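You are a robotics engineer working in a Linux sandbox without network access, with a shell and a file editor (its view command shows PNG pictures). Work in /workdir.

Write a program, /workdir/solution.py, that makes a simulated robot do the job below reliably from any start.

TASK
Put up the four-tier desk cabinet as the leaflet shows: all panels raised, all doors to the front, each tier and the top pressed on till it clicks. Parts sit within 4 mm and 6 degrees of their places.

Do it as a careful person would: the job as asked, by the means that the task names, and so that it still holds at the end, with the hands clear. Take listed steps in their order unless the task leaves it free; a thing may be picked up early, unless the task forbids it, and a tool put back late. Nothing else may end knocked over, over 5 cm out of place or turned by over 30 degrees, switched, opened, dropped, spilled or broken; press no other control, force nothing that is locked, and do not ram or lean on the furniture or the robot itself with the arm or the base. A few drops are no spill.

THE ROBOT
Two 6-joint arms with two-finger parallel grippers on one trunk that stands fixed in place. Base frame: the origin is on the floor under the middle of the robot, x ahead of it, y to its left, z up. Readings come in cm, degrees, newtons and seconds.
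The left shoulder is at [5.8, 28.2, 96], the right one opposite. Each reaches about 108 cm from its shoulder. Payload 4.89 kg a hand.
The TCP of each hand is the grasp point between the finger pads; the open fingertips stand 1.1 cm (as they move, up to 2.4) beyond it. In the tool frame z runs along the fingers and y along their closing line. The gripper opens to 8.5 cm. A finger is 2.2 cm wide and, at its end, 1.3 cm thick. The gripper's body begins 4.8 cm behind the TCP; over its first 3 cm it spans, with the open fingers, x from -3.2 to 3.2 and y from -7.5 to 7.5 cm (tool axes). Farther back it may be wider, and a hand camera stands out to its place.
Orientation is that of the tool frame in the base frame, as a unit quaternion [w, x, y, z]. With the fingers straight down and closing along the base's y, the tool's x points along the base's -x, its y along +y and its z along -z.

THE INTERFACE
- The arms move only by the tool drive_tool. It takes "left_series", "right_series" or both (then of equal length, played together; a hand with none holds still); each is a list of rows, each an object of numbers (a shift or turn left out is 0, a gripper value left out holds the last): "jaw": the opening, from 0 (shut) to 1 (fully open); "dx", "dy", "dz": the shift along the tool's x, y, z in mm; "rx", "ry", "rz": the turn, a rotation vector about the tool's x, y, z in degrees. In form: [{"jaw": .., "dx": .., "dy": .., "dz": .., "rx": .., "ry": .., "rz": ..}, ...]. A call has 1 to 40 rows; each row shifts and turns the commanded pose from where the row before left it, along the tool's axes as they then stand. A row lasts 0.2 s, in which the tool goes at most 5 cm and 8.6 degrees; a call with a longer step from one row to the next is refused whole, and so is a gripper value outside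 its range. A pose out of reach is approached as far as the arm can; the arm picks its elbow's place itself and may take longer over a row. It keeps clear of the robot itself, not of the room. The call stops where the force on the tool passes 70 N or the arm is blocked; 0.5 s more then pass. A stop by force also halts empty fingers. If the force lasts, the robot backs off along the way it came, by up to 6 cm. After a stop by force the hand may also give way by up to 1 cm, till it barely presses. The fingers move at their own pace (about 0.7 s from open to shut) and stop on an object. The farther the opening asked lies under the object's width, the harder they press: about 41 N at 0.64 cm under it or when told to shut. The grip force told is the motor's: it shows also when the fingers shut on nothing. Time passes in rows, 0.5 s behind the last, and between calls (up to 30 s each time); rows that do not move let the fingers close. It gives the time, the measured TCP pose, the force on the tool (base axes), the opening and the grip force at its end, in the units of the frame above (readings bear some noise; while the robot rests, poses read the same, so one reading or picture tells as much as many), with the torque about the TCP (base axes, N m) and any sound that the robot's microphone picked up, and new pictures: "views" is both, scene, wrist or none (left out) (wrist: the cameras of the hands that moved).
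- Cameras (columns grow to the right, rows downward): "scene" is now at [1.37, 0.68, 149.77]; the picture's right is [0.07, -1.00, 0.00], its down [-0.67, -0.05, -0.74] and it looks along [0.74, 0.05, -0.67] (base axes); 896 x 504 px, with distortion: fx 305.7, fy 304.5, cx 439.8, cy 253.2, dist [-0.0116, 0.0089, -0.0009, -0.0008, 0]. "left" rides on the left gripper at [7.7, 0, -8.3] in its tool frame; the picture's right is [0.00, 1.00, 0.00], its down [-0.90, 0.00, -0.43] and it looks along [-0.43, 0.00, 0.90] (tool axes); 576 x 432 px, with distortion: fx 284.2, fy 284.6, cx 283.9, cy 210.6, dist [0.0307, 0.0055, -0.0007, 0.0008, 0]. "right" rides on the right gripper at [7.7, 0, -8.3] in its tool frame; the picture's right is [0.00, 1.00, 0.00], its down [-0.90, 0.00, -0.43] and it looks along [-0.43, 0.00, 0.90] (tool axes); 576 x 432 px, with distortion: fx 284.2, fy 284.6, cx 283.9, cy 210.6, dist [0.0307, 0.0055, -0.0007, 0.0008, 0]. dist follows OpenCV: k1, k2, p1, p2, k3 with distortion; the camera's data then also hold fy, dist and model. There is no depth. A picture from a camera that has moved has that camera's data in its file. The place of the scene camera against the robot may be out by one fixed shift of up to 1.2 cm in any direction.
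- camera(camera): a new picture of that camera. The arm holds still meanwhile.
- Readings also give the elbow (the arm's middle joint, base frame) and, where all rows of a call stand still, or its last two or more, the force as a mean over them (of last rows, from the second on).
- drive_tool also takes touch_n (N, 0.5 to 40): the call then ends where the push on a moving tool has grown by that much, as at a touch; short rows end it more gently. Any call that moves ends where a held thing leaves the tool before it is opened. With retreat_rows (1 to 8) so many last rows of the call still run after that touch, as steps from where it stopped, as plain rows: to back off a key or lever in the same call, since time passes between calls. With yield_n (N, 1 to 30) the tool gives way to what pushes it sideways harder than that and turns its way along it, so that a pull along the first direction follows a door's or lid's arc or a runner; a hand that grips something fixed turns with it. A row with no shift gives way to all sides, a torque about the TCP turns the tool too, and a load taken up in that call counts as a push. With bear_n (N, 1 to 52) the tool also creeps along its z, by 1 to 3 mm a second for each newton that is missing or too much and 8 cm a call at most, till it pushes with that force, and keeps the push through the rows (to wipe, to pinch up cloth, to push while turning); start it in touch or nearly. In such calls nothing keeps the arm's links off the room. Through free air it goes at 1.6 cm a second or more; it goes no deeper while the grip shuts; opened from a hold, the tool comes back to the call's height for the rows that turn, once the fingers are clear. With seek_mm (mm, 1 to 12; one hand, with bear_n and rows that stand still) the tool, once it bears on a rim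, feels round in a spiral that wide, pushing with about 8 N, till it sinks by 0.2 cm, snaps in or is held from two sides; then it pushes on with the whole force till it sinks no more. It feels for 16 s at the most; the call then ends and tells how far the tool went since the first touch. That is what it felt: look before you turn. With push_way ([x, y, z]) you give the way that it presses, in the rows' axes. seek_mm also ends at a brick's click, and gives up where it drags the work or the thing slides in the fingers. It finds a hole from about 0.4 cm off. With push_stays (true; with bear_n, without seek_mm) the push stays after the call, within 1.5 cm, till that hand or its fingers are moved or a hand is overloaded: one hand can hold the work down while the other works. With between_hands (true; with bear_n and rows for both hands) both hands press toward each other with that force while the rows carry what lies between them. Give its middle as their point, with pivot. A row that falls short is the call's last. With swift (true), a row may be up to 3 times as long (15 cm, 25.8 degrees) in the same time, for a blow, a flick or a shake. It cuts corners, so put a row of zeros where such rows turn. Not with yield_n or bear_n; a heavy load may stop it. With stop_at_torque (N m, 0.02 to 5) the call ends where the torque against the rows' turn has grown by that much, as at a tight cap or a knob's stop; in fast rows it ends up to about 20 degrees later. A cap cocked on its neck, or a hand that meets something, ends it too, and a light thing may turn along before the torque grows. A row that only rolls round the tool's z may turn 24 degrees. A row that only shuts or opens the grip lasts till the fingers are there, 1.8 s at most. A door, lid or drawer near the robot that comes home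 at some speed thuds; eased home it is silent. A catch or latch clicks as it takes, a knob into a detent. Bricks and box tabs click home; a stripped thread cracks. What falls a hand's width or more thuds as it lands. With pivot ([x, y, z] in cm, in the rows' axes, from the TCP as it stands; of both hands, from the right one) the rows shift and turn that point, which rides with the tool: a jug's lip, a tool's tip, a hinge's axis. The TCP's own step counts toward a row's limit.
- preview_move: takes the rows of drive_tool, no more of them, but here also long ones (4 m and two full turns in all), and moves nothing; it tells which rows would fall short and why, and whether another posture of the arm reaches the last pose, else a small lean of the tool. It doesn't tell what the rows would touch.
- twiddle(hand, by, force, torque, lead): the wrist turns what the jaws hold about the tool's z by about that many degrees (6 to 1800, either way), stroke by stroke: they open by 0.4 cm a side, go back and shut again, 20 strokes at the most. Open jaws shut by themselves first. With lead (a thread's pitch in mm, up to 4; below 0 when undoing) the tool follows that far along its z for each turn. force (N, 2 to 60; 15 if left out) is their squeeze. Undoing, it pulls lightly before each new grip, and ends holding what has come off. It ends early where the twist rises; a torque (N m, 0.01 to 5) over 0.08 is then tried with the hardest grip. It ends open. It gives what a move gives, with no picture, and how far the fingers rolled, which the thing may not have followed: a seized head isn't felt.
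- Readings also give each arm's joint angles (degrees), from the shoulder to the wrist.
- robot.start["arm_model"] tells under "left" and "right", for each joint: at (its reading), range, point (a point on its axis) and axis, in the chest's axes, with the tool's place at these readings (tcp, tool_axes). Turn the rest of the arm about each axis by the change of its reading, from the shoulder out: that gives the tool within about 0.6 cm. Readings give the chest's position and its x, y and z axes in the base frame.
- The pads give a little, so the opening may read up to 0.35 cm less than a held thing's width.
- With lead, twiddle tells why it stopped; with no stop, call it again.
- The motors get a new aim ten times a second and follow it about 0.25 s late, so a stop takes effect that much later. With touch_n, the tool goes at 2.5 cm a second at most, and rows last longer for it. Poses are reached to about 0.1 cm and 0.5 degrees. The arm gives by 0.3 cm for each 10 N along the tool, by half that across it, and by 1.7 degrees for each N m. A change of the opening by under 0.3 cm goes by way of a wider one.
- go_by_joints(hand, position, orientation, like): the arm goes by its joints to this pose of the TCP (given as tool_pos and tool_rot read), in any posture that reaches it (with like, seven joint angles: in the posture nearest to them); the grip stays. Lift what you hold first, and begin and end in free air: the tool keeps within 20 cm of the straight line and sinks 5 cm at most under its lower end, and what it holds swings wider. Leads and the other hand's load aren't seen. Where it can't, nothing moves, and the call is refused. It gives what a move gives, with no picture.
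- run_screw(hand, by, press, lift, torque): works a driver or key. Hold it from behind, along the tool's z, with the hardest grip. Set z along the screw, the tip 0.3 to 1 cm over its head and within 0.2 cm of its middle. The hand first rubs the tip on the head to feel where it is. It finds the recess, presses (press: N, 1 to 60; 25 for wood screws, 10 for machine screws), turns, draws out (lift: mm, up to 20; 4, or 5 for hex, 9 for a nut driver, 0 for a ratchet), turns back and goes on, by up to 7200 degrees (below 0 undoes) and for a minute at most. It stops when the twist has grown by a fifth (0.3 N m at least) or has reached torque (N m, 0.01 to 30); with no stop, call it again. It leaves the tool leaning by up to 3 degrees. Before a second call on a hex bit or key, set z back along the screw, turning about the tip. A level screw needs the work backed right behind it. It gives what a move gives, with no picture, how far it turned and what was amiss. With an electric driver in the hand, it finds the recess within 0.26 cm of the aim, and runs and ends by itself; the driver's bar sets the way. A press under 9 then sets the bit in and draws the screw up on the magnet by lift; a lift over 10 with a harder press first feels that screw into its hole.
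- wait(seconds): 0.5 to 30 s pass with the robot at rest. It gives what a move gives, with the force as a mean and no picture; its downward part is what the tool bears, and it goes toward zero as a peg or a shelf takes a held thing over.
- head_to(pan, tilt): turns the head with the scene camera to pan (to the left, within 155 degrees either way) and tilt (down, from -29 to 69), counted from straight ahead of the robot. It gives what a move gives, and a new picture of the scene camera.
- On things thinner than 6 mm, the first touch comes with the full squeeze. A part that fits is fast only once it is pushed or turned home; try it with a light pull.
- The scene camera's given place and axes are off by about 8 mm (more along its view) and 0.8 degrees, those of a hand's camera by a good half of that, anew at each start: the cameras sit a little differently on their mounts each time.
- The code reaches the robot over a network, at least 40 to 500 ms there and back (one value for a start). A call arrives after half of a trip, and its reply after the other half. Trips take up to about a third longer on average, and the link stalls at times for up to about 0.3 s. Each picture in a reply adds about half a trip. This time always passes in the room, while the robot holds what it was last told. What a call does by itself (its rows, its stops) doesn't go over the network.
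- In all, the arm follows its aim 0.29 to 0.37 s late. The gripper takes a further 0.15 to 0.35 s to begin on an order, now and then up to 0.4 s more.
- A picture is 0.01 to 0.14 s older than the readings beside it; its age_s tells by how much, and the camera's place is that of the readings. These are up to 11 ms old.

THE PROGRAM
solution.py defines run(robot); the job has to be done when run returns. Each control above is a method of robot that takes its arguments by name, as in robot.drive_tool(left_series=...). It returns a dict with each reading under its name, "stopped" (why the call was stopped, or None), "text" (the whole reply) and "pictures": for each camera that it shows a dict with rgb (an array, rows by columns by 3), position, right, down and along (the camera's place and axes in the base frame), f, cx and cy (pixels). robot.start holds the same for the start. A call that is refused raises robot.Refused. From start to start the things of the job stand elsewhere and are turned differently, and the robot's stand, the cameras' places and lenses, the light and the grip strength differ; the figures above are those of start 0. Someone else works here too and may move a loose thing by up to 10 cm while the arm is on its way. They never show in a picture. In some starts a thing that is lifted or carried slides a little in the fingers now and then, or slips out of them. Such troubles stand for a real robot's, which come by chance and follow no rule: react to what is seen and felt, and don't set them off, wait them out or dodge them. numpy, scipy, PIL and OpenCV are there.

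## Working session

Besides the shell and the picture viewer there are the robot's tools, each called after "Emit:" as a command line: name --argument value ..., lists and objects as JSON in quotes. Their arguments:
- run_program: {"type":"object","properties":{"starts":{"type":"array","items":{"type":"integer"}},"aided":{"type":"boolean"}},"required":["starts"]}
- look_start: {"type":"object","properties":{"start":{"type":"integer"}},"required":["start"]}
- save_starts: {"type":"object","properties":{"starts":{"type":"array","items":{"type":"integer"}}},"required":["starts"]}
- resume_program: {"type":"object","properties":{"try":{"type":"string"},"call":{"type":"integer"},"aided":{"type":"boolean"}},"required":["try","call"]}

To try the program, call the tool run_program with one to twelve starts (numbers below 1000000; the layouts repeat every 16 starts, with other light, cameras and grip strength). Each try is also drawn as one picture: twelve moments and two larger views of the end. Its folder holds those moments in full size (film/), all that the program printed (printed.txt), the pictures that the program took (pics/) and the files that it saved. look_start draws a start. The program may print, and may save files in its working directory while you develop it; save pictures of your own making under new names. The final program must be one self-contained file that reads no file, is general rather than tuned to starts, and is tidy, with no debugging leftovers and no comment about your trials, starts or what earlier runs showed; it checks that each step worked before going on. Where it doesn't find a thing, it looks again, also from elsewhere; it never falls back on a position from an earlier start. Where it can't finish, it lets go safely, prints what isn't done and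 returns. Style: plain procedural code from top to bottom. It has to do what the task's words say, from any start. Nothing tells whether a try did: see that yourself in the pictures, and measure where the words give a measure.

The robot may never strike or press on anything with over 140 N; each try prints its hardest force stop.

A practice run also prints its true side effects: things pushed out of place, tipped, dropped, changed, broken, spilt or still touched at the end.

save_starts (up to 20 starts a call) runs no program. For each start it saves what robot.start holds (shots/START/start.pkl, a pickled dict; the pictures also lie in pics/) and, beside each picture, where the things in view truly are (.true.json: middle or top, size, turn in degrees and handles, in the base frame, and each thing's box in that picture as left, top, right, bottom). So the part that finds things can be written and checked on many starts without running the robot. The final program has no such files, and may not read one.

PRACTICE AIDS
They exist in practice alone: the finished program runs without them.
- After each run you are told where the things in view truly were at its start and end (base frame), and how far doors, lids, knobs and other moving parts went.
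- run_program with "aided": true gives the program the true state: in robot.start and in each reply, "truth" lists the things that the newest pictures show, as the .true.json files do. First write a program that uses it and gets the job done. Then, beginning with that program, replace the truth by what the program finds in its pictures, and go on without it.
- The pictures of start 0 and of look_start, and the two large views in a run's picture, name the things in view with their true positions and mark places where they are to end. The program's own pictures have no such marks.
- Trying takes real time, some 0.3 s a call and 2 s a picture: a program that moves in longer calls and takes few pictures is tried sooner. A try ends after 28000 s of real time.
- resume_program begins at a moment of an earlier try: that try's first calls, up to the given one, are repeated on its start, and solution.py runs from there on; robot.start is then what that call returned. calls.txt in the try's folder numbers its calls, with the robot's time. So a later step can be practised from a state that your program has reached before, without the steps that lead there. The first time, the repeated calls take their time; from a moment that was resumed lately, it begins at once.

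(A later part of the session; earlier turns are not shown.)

```bash
cd /workdir && wc -l src/*.py dev/hook.py && cat src/a_head.py && cat dev/build.sh
```

```text
   97 src/a_head.py
  305 src/b_see.py
  179 src/c_move.py
  492 src/d_job.py
   74 dev/hook.py
 1147 total
"""Puts up the four-tier desk cabinet with the two arms and their hand cameras.

Lengths are in cm and angles in degrees. A frame is a pair (origin, axes). A part's frame
lies in the middle of its underside, with u to its back, v to its left and w up.
"""
from itertools import product

import cv2
import numpy as np
from scipy.spatial.transform import Rotation

SQUARE = np.eye(3)
AHEAD, LEFTWARD, UP = SQUARE
BASE = np.zeros(3), SQUARE
FINGERS_DOWN = np.diag([-1.0, 1.0, -1.0])
SIDE = {'left': 1, 'right': -1}
OTHER = {'left': 'right', 'right': 'left'}
OPEN = 8.5
CAMERA_ON_TOOL = np.array([7.7, 0.0, -8.3])
DESK_HEIGHT = 74.0  # first guess only: the desk is felt for

TIERS = ('white', 'blue', 'green', 'pink')
PARTS = TIERS + ('top',)
HALF = np.array([7.8, 10.0])
PITCH = 7.6
FLOOR, FRONT_RIM, RIM, WALL_TOP = 1.0, 1.3, 2.4, 8.1
TOP_RIM = 1.2
HANDLE = np.array([0.7, 4.0, 2.55])
# A panel's tab: distance from the hinge, width along the hinge, thickness, height over the panel.
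# Its crests and its foot are the lines that show when it stands: how far outside the hinge,
# how high, and whether their outer (1) or inner (-1) side stands out.
SIDE_PANEL = dict(length=6.4, half=7.4, tab=(4.45, 2.8, 0.5, 1.5), crests=[(0.1, 7.9, -1), (-0.25, 7.5, 1)],
                  foot=[(-0.2, 1.7, 1)])
PANELS = {
    'left': dict(SIDE_PANEL, hinge=(0, 9.45, 1.7), inward=(0, -1, 0)),
    'right': dict(SIDE_PANEL, hinge=(0, -9.45, 1.7), inward=(0, 1, 0)),
    'back': dict(hinge=(7.3, 0, 1.2), inward=(-1, 0, 0), length=6.9, half=9.1, tab=(4.6, 2.4, 0.5, 1.5),
                 crests=[(-0.1, 8.1, -1), (-0.25, 7.9, 1)], foot=[(-0.35, 1.3, 1)]),
    'front': dict(hinge=(-7.3, 0, 1.2), inward=(1, 0, 0), length=6.9, half=9.1, tab=(4.25, 1.6, 1.4, 1.5),
                  crests=[(-0.25, 8.1, -1)], foot=[]),
}
TAB_REACH = 1.3  # how far the tabs of raised panels stand out from the outline
CLEARANCE = 4.0  # how high over its seat a part is carried
ON_DESK = (2, 2, 0, 0, 0, 10)  # how freely a fit may shift and turn a part that lies level
# Weights of red, green and blue that make each kind of surface stand out from the grey desk.
TINTS = {'white': (0.3, 0.4, 0.3), 'blue': (-1.0, 0.0, 1.0), 'green': (-0.7, 1.4, -0.7), 'pink': (1.2, -1.2, 0.0)}

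state = {}


class Unfinished(Exception):
    """A step could not be done."""


# ---------------------------------------------------------------- geometry

def turn(axis, angle):
    return Rotation.from_rotvec(np.asarray(axis, float) * angle, degrees=True).as_matrix()


def yaw_of(axes):
    return np.degrees(np.arctan2(axes[1, 0], axes[0, 0]))


def level(x, y, z, yaw):
    return np.array([x, y, z], float), turn(UP, yaw)


def shifted(frame, change):
    """The frame after a shift and a turn, both given in its own axes."""
    origin, axes = frame
    return origin + axes @ change[:3], axes @ Rotation.from_rotvec(change[3:], degrees=True).as_matrix()


def grid(*ranges):
    """Every combination of the values, one to a row."""
    return np.stack(np.meshgrid(*ranges), -1).reshape(-1, len(ranges))


def distance_to(spots, frames):
    """How far the spots lie outside the nearest of the parts at these frames."""
    return np.min([np.max(np.abs((spots[..., :2] - origin[:2]) @ axes[:2, :2]) - HALF, -1) for origin, axes in frames], 0)


def fingertip(opening):
    """How far the fingertips stand beyond the TCP."""
    return np.sqrt(5.7 ** 2 - max(opening / 2 - 0.6, 0) ** 2) - 3.3


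def panel_axes(panel, angle):
    """Hinge point, and the ways along the panel, out of its face and along its hinge."""
    inward = np.array(PANELS[panel]['inward'], float)
    pivot = np.cross(inward, UP)
    swing = turn(pivot, angle)
    return np.array(PANELS[panel]['hinge'], float), swing @ inward, swing @ UP, pivot


cd /workdir
cat src/a_head.py src/b_see.py src/c_move.py src/d_job.py > solution.py
if [ "$1" != "" ]; then cat dev/hook.py >> solution.py; echo "CHEAT=$1" >> solution.py; fi
python -m py_compile solution.py
```

```bash
cd /workdir && cat src/b_see.py
```

```text
# ---------------------------------------------------------------- pictures

def make_view(hand, picture, tool, opening):
    rgb = picture['rgb'].astype(np.float32)
    view = dict(picture, hand=hand, tool=tool, opening=opening)
    view['layers'] = {tint: rgb @ np.float32(weights) for tint, weights in TINTS.items()}
    view['glow'] = cv2.GaussianBlur(view['layers']['white'], (0, 0), 4) + 10
    return view


def camera_frame(view, mount=None):
    given = np.array(view['position'], float), np.array([view['right'], view['down'], view['along']], float).T
    return shifted(given, state['mount'][view['hand']] if mount is None else mount)


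def project(view, points, mount=None):
    origin, axes = camera_frame(view, mount)
    local = (points - origin) @ axes
    depth = np.maximum(local[..., 2], 0.1)
    x, y = np.clip(local[..., 0] / depth, -1.6, 1.6), np.clip(local[..., 1] / depth, -1.6, 1.6)
    k1, k2, p1, p2, k3 = view['dist']
    r2 = x * x + y * y
    gain = 1 + r2 * (k1 + r2 * (k2 + r2 * k3))
    column = view['f'] * (x * gain + 2 * p1 * x * y + p2 * (r2 + 2 * x * x)) + view['cx']
    row = view['fy'] * (y * gain + p1 * (r2 + 2 * y * y) + 2 * p2 * x * y) + view['cy']
    return np.stack([column, row], -1)


def sample(image, pixels):
    pixels = pixels.astype(np.float32)
    return cv2.remap(image, pixels[..., 0], pixels[..., 1], cv2.INTER_LINEAR, borderMode=cv2.BORDER_REPLICATE)


def behind_box(eye, points, frame, low, high):
    """Which points the box hides from the eye."""
    start = (eye - frame[0]) @ frame[1]
    ray = (points - eye) @ frame[1] + 1e-9
    a, b = (np.array(low) - start) / ray, (np.array(high) - start) / ray
    enter, leave = np.minimum(a, b).max(-1), np.maximum(a, b).min(-1)
    return (enter < leave) & (enter < 1) & (leave > 0)


def in_sight(view, points):
    """Which points lie in the picture and are not hidden by the hand's own fingers."""
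    pixels = project(view, points)
    size = np.array(view['rgb'].shape[1::-1])
    seen = ((pixels > 5) & (pixels < size - 6)).all(-1)
    eye = camera_frame(view)[0]
    gap, tip = view['opening'] / 2, fingertip(view['opening'])
    boxes = [((-3.3, -5, -12), (3.3, 5, -6))]
    for s in (1, -1):
        boxes.append(((-1.4, s * (gap - 0.25), -5), (1.4, s * (gap + 1.6), tip + 0.3)))
        boxes.append(((-1.9, s * max(gap - 1.5, 0), -5), (1.9, s * (gap + 3.4), tip - 3.6)))
    for low, high in boxes:
        seen &= ~behind_box(eye, points, view['tool'], low, high)
    return seen


# ---------------------------------------------------------------- the parts' edges

def face_edges(middle, first, second, tint):
    """The four edges of a rectangular face, given by its middle and two half sides."""
    return [(middle + s * a - b, middle + s * a + b, -s * a, tint)
            for a, b in ((first, second), (second, first)) for s in (1, -1)]


def wall_lines(panel, kind, tint):
    """The crests or the foot of a raised panel, as edges."""
    hinge, _, out, pivot = panel_axes(panel, 90)
    half = (PANELS[panel]['half'] - 0.5) * pivot
    middles = [(hinge * [1, 1, 0] + offset * out + height * UP, side) for offset, height, side in PANELS[panel][kind]]
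    return [(middle - half, middle + half, side * out, tint) for middle, side in middles]


def panel_edges(name, panel, raised):
    """The edges that tell whether one panel of a tier is folded or raised."""
    hinge, along, out, pivot = panel_axes(panel, 90 if raised else 0)
    distance, width, thickness, height = PANELS[panel]['tab']
    if raised:
        middle, depth = hinge + (distance + thickness / 2 - 0.08) * along + (height / 2 + 0.07) * out, 0.63 * out
    else:
        middle, depth = hinge + distance * along + height * out, thickness / 2 * along
    edges = wall_lines(panel, 'crests', name if panel == 'front' else 'white') if raised else []
    if panel == 'front':
        for s in (1, -1):
            edges += face_edges(middle + s * 0.5 * pivot, 0.25 * pivot, depth, 'white')[:3]
    elif panel != 'back' or not raised:
        edges += face_edges(middle, depth, width / 2 * pivot, 'white')
    return edges


def part_edges(view, name, frame, raised):
    """Edges of a part as (end, end, way into the face that stands out, tint); raised tells how its panels are."""
    outline = face_edges(np.zeros(3), HALF[0] * AHEAD, HALF[1] * LEFTWARD, 'white')
    if name == 'top':
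        return ([(a + TOP_RIM * UP, b + TOP_RIM * UP, inward, tint) for a, b, inward, tint in outline]
                + face_edges(HANDLE[2] * UP, HANDLE[0] * AHEAD, HANDLE[1] * LEFTWARD, 'white'))
    eye = (camera_frame(view)[0] - frame[0]) @ frame[1]
    edges = []
    for panel, (a, b, inward, _) in zip(('back', 'front', 'left', 'right'), outline):
        facing = (eye - a) @ inward < 0
        rim = (FRONT_RIM if panel == 'front' else RIM) * UP
        if facing and name != 'white':
            edges.append((a, b, UP, name))
        elif facing or panel != 'back' or raised[panel] is False:
            edges.append((a + rim, b + rim, inward, name))
    for panel, up in raised.items():
        if up is not None:
            edges += panel_edges(name, panel, up)
        if up:
            edges += wall_lines(panel, 'foot', 'white')
    return edges


def edge_points(edges):
    """Points along the edges, with each one's way along its edge, way inward, tint and edge number."""
    rows = []
    for number, (a, b, inward, tint) in enumerate(edges):
        length = np.linalg.norm(b - a)
        margin = min(0.5, (0.25 + 0.03 * length) / length)
        for share in np.linspace(margin, 1 - margin, max(1, int(2 * length))):
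            rows.append((a + share * (b - a), (b - a) / length, inward / np.linalg.norm(inward), tint, number))
    return [np.array(column) for column in zip(*rows)]


def find_edges(view, frame, edges, reach):
    """Looks across each visible edge point, up to reach pixels, for the step that it should make."""
    local, along, inward, tints, numbers = edge_points(edges)
    points = frame[0] + local @ frame[1].T
    pixels = project(view, points)
    tangent = project(view, points + 0.05 * along @ frame[1].T) - pixels
    tangent /= np.linalg.norm(tangent, axis=1, keepdims=True) + 1e-9
    normal = tangent[:, ::-1] * [1, -1]
    normal *= np.sign(((project(view, points + 0.05 * inward @ frame[1].T) - pixels) * normal).sum(1))[:, None]
    steps = np.arange(-reach - 1.5, reach + 1.6, 0.5)
    grid = pixels[:, None] + steps[:, None] * normal[:, None]
    profile = np.zeros(grid.shape[:2])
    for tint in set(tints):
        own = tints == tint
        profile[own] = sum(sample(view['layers'][tint], grid[own] + k * tangent[own, None]) for k in (-1.2, 0, 1.2)) / 3
    slope = (profile[:, 4:] + profile[:, 3:-1] - profile[:, 1:-3] - profile[:, :-4]) / 3 / sample(view['glow'], pixels[:, None])
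    left, middle, right = slope[:, :-2], slope[:, 1:-1], slope[:, 2:]
    offsets = steps[3:-3]
    merit = np.where((middle >= left) & (middle > right), middle, 0) * np.exp(-0.5 * (offsets / reach) ** 2)
    best = np.arange(len(points)), merit.argmax(1)
    offset = offsets[best[1]] + 0.25 * np.clip((right - left)[best] / np.maximum((2 * middle - left - right)[best], 1e-9), -1, 1)
    strength = np.where(merit[best] > 0, middle[best], 0)
    seen = in_sight(view, points)
    found = dict(local=local, pixel=pixels + offset[:, None] * normal, normal=normal, offset=offset, number=numbers,
                 weight=np.clip((strength - 0.01) / 0.04, 0, 1))
    return {key: value[seen] for key, value in found.items()}


def edges_at(view, name, frame, raised, reach):
    return find_edges(view, frame, part_edges(view, name, frame, raised), reach)


def misfit(view, frame, found, mount=None):
    """Weighted distance in pixels between the model's edge points and the steps found."""
    pixels = project(view, frame[0] + found['local'] @ frame[1].T, mount)
    return ((pixels - found['pixel']) * found['normal']).sum(1) * found['weight']


def support(found):
    """Share of the visible edges that have their step where it belongs; long edges count a little more."""
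    if len(found['number']) < 6:
        return 0.0
    counts = np.bincount(found['number'])[found['number']]
    return np.average(found['weight'] * (np.abs(found['offset']) < 1.3), weights=counts ** -0.5)


def solve(residuals, x, scale, rounds):
    """Least squares in which residuals beyond scale count less, and x is drawn lightly to zero."""
    unit = np.eye(len(x))
    for _ in range(rounds):
        r = residuals(x)
        slopes = np.array([residuals(x + 1e-4 * e) - r for e in unit]) / 1e-4
        weighted = slopes / (1 + (r / scale) ** 2)
        x = x - np.linalg.solve(weighted @ slopes.T + unit, weighted @ r + x)
    return x


def fit_part(view, name, frame, raised, slack=ON_DESK, reaches=(7, 4, 2, 2)):
    """Moves the frame till the part's edges lie on the picture's; slack tells how freely in each of its six ways."""
    slack = np.array(slack, float)
    change = np.zeros(6)
    for reach in reaches:
        now = shifted(frame, change * slack)
        found = edges_at(view, name, now, raised, reach)
        change = solve(lambda c: misfit(view, shifted(frame, c * slack), found), change, reach / 3, 2)
    now = shifted(frame, change * slack)
    found = edges_at(view, name, now, raised, 2)
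    return now, support(found) * min(1, len(found['number']) / 90)


def outline_guesses(view, name, frame, radius, yaws, count):
    """The likeliest few frames of a part's outline within radius of the given frame."""
    layer = cv2.GaussianBlur(view['layers']['white' if name == 'top' else name], (0, 0), 1.5)
    steps = np.arange(-radius, radius + 0.1, 0.8)
    span = np.arange(-radius - 14, radius + 14.1, 0.4)
    maps = []
    for height in (0.3, TOP_RIM if name == 'top' else RIM):
        ground = frame[0] + np.stack(np.meshgrid(span, span, [height], indexing='ij'), -1)[:, :, 0]
        pixels = project(view, ground)
        slope = np.gradient(cv2.GaussianBlur(sample(layer, pixels), (0, 0), 1.0))
        maps.append(np.stack(slope, -1) * (in_sight(view, ground) / sample(view['glow'], pixels))[..., None])
    sides = face_edges(np.zeros(3), HALF[0] * AHEAD, HALF[1] * LEFTWARD, name)
    scores = np.zeros((len(yaws), len(steps), len(steps)))
    for score, yaw in zip(scores, yaws):
        axes = turn(UP, yaw)
        for a, b, inward, _ in sides:
            cells = np.round((np.linspace(a, b, 12)[1:-1] @ axes.T + 14)[:, :2] / 0.4).astype(int)
            way = (axes @ inward)[:2] / np.linalg.norm(inward)
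            rises = [cv2.dilate(np.clip(slopes @ way / 0.06, 0, 1), np.ones((3, 3))) for slopes in maps]
            score += np.max([sum(rise[i::2, j::2][:len(steps), :len(steps)] for i, j in cells) for rise in rises], 0)
    guesses = []
    for _ in range(count):
        k, i, j = np.unravel_index(scores.argmax(), scores.shape)
        guesses.append((frame[0] + [steps[i], steps[j], 0], turn(UP, yaws[k])))
        scores[:, max(i - 2, 0):i + 3, max(j - 2, 0):j + 3] = 0
    return guesses


def gap_between(middles, yaws, other):
    """Least gap between outlines at these middles and yaws, and another part's; below 0 they overlap."""
    c, s = np.cos(np.radians(yaws)), np.sin(np.radians(yaws))
    own = np.stack([np.stack([c, s], -1), np.stack([-s, c], -1)], -2)
    theirs = other[1][:2, :2].T
    apart = middles[..., :2] - other[0][:2]
    overlap = np.abs(own @ theirs.T)
    along_own = np.abs((own * apart[..., None, :]).sum(-1)) - HALF - overlap @ HALF
    along_theirs = np.abs(apart @ theirs.T) - HALF - HALF @ overlap
    return np.maximum(along_own.max(-1), along_theirs.max(-1))


def search_part(view, name, frame, radius, yaws, slack=ON_DESK, taken=()):
    """The best fit of a part near a frame, away from the frames that are taken."""
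    raised = state['raised'][name]
    best = fit_part(view, name, frame, raised, slack)
    if best[1] > 0.8:
        return best
    guesses = [guess for guess in outline_guesses(view, name, frame, radius, yaws, 3 + int(radius))
               if all(gap_between(guess[0], yaw_of(guess[1]), other) > -3 for other in taken)]
    for guess in guesses[:6]:
        best = max(best, fit_part(view, name, guess, raised, slack), key=lambda fit: fit[1])
        if best[1] > 0.85:
            break
    return best


def desk_bounds(view, frames):
    """The desk's front edge, and its side edge on the side of this view's hand."""
    s = SIDE[view['hand']]
    middles = np.array([frame[0] for frame in frames])
    xs = np.arange(middles[:, 0].min() - 32, middles[:, 0].max(), 0.5)
    ys = s * np.arange((s * middles[:, 1]).max() - 30, (s * middles[:, 1]).max() + 50, 0.5)
    ground = np.stack(np.meshgrid(xs, ys, [state['desk']], indexing='ij'), -1)[:, :, 0]
    colour = np.log(sample(cv2.GaussianBlur(view['rgb'].astype(np.float32), (0, 0), 1.2), project(view, ground)) + 8)
    shade = np.dstack([colour[..., 0] - colour[..., 2], colour[..., 1] - colour[..., 2], 0.12 * colour[..., 1]])
    distance = distance_to(ground, frames)
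    usable = in_sight(view, ground) & (distance > 1.5)
    grey = np.median(shade[usable & (distance < 4)], 0)
    votes = np.clip((0.08 - np.linalg.norm(shade - grey, axis=-1)) / 0.04, -1, 1) * usable
    totals = votes[::-1].cumsum(0)[::-1].cumsum(1)
    i, j = np.unravel_index(totals.argmax(), totals.shape)
    return xs[i], ys[j]


def solve_mount(hand, sightings):
    """Finds how a camera really sits on its hand from sightings (view, part, its frame in that view) of resting parts."""
    names = sorted({name for _, name, _ in sightings})
    first = {name: frame for _, name, frame in sightings}

    def frames(x):
        return {name: level(*(first[name][0][:2] + x[6 + 3 * i:8 + 3 * i]), state['desk'], yaw_of(first[name][1]) + x[8 + 3 * i])
                for i, name in enumerate(names)}

    def residuals(x):
        now = frames(x)
        return np.concatenate([misfit(view, now[name], edges, x[:6]) for (view, name, _), edges in zip(sightings, found)])

    x = np.append(state['mount'][hand], np.zeros(3 * len(names)))
    found = [edges_at(view, name, frame, state['raised'][name], 2) for view, name, frame in sightings]
    for scale in (4.0, 1.5, 0.7):
        x = solve(residuals, x, scale, 3)
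    state['mount'][hand] = x[:6]
    state['frames'].update(frames(x))


def sightings_in(views, search):
    """The folded parts that show well in these views: searched for near their frames, or right at them."""
    sightings = []
    for view in views:
        for name, frame in state['frames'].items():
            if in_sight(view, frame[0]) and np.linalg.norm(frame[0] - camera_frame(view)[0]) < 62:
                if search:
                    yaws = yaw_of(frame[1]) + np.array([-3, 0, 3])
                    fit, share = search_part(view, name, frame, 2.4, yaws, slack=(2, 2, 1, 1, 1, 10))
                else:
                    fit, share = frame, support(edges_at(view, name, frame, state['raised'][name], 2))
                if share > 0.68:
                    sightings.append((view, name, fit))
    return sightings
```

```bash
cd /workdir && cat src/c_move.py
```

```text
# ---------------------------------------------------------------- reach and room

def tool_axes(axes, lean=0.0, spin=0.0):
    """Fingers down in these axes, spun about the vertical, with the wrist leaning to the camera's side."""
    return axes @ turn(UP, spin) @ turn(LEFTWARD, -lean) @ FINGERS_DOWN


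def reach_left(hand, pose):
    """How much farther the arm could stretch at this pose of the tool."""
    wrist = pose[0] - 24.2 * pose[1][:, 2] - [6.0, 42.0 * SIDE[hand], 96.0]
    radius = max(np.hypot(wrist[0], wrist[1]), 13.4)
    heading = np.arctan2(wrist[1], wrist[0]) + SIDE[hand] * np.arcsin(13.4 / radius)
    normal = np.array([-np.sin(heading), np.cos(heading), 0])
    link = np.cross(pose[1][:, 2], normal)
    return 81.7 - np.linalg.norm(wrist - (wrist @ normal) * normal - 10 * link / np.linalg.norm(link))


def folded(name):
    return all(up is False for up in state['raised'][name].values())


def room_left(pose, opening, ignore=()):
    """Least distance between the hand, taken as a few balls, and the parts."""
    gap = opening / 2
    balls = np.array([(0, s * y, z, r) for s in (1, -1) for y, z, r in
                      ((gap + 0.7, fingertip(opening) - 1.3, 1.4), (gap / 2 + 3, -3.5, 2.2), (4, -7, 3.5))]
                     + [(0, 0, -12, 5), (0, 0, -18, 5), (0, 0, -24, 6.5), (7.7, 0, -10, 4)])
    middles = pose[0] + balls[:, :3] @ pose[1].T
    least = 50.0
    for name, (origin, axes) in state['frames'].items():
        if name not in ignore:
            height, margin = (3.2, 0.0) if folded(name) else (WALL_TOP, 1.0)
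            half = np.append(HALF + margin, height / 2)
            outside = np.abs((middles - origin) @ axes - height / 2 * UP) - half
            least = min(least, (np.linalg.norm(np.maximum(outside, 0), axis=1) - balls[:, 3]).min())
    return least


def between(start, end, step, swing):
    """Poses along the straight way from start to end, no more than step and swing apart."""
    rotation = Rotation.from_matrix(start[1].T @ end[1]).as_rotvec(degrees=True)
    count = max(1, int(np.ceil(max(np.linalg.norm(end[0] - start[0]) / step, np.linalg.norm(rotation) / swing))))
    return [(start[0] + share * (end[0] - start[0]), start[1] @ turn(rotation, share))
            for share in np.arange(1, count + 1) / count]


def raised_by(pose, height):
    return pose[0] + height * UP, pose[1]


def placed(frame, local):
    """A pose given in a frame, in the base's axes."""
    return frame[0] + frame[1] @ local[0], frame[1] @ local[1]


def relative(frame, pose):
    """A pose in a frame's own axes."""
    return (pose[0] - frame[0]) @ frame[1], frame[1].T @ pose[1]


def distance_and_angle(first, second):
    shift, axes = relative(first, second)
    return np.linalg.norm(shift), np.degrees(Rotation.from_matrix(axes).magnitude())


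# ---------------------------------------------------------------- moving

def tool_pose(hand):
    w, x, y, z = state['reading'][hand + '_tool_rot']
    return np.array(state['reading'][hand + '_tool_pos'], float), Rotation.from_quat([x, y, z, w]).as_matrix()


def opening_of(hand):
    return state['reading'][hand + '_opening']


def listen(reply):
    state['clicks'] += sum(line.count('snap') for line in reply['text'].split('\n') if line.startswith('heard'))


def send(hand, rows, **options):
    """Plays the rows; tells whether they ran to their end."""
    for first in range(0, len(rows), 40):
        state['reading'] = state['robot'].drive_tool(**{hand + '_series': rows[first:first + 40]}, **options)
        listen(state['reading'])
        if state['reading']['stopped']:
            return False
    return True


def drive(hand, poses, opening=None, step=4.5, swing=8.0, **options):
    """Goes straight from pose to pose; tells whether the tool got to the last one."""
    now, rows = tool_pose(hand), []
    for goal in poses:
        for pose in between(now, goal, step, swing):
            shift, axes = relative(now, pose)
            values = np.append(10 * shift, Rotation.from_matrix(axes).as_rotvec(degrees=True))
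            rows.append(dict(zip(('dx', 'dy', 'dz', 'rx', 'ry', 'rz'), values.tolist())))
            now = pose
    if opening is not None:
        rows[0]['jaw'] = opening / OPEN
    return send(hand, rows, **options) and np.linalg.norm(tool_pose(hand)[0] - now[0]) < 0.7


def set_fingers(hand, opening):
    send(hand, [{'jaw': max(opening, 0) / OPEN}])
    return opening_of(hand)


def feel_to(hand, pose, force, step=0.5):
    """Creeps to the pose; tells whether it got there without a touch."""
    return drive(hand, [pose], step=step, touch_n=force)


def press_down(hand, force):
    send(hand, [{}] * 8, bear_n=force, push_way=(-UP @ tool_pose(hand)[1]).tolist())


def free_way(hand, goal, opening):
    """Poses that take the empty hand to the goal, over or in front of whatever stands in the way."""
    start = tool_pose(hand)
    needed = min(2.5, room_left(start, opening) - 0.1, room_left(goal, opening) - 0.1)
    for back in (0, 12, 24):
        for rise in (0, 3, 7, 13, 21, 31):
            height = max(start[0][2], goal[0][2]) + rise
            detour = [(np.array([pose[0][0] - back, pose[0][1], height]), pose[1]) for pose in (start, goal)]
            way = (detour if rise or back else []) + [goal]
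            poses = [pose for a, b in zip([start] + way, way) for pose in between(a, b, 2.0, 10.0)]
            if all(room_left(pose, opening) >= needed and reach_left(hand, pose) > -1.5 for pose in poses):
                return way
    return None


def park(hand):
    goal = np.array([52.0, 46.0 * SIDE[hand], state['desk'] + 36]), FINGERS_DOWN
    if np.linalg.norm(tool_pose(hand)[0] - goal[0]) > 3:
        drive(hand, free_way(hand, goal, OPEN) or [raised_by(tool_pose(hand), 12), goal])


def travel(hand, goal, opening):
    """Takes the empty hand to the goal and lets it settle; the other hand makes way."""
    if SIDE[hand] * (goal[0][1] - tool_pose(OTHER[hand])[0][1]) < 60:
        park(OTHER[hand])
    way = free_way(hand, goal, max(opening, opening_of(hand)))
    return way is not None and drive(hand, way + [goal], opening)


def holding(hand):
    return opening_of(hand) > 0.2


def held_frame(hand, grip):
    """The frame of the part that the hand holds with this grip."""
    return placed(tool_pose(hand), relative(grip, BASE))


def take(hand, pose, width, opening, height, squeeze=0.0):
    """Feels down to a pose from this height and shuts the fingers; tells whether they hold something of that width."""
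    if not travel(hand, raised_by(pose, height), opening):
        return False
    if feel_to(hand, pose, 6) and abs(set_fingers(hand, squeeze) - width + 0.04) < 0.23:
        return True
    set_fingers(hand, opening)
    drive(hand, [raised_by(pose, height)])
    return False


def grip_as_taken(hand, frame, grip):
    """The grip that the hand really has: the pads centre the part between them, but not along them."""
    shift, axes = relative(placed(frame, grip), tool_pose(hand))
    return shifted(grip, np.append(shift, Rotation.from_matrix(axes).as_rotvec(degrees=True)) * [1, 0, 1, 0, 1, 0])


def let_go(hand):
    """Opens the fingers a little and draws them straight up."""
    set_fingers(hand, min(opening_of(hand) + 2, OPEN))
    drive(hand, [raised_by(tool_pose(hand), 7)])
```

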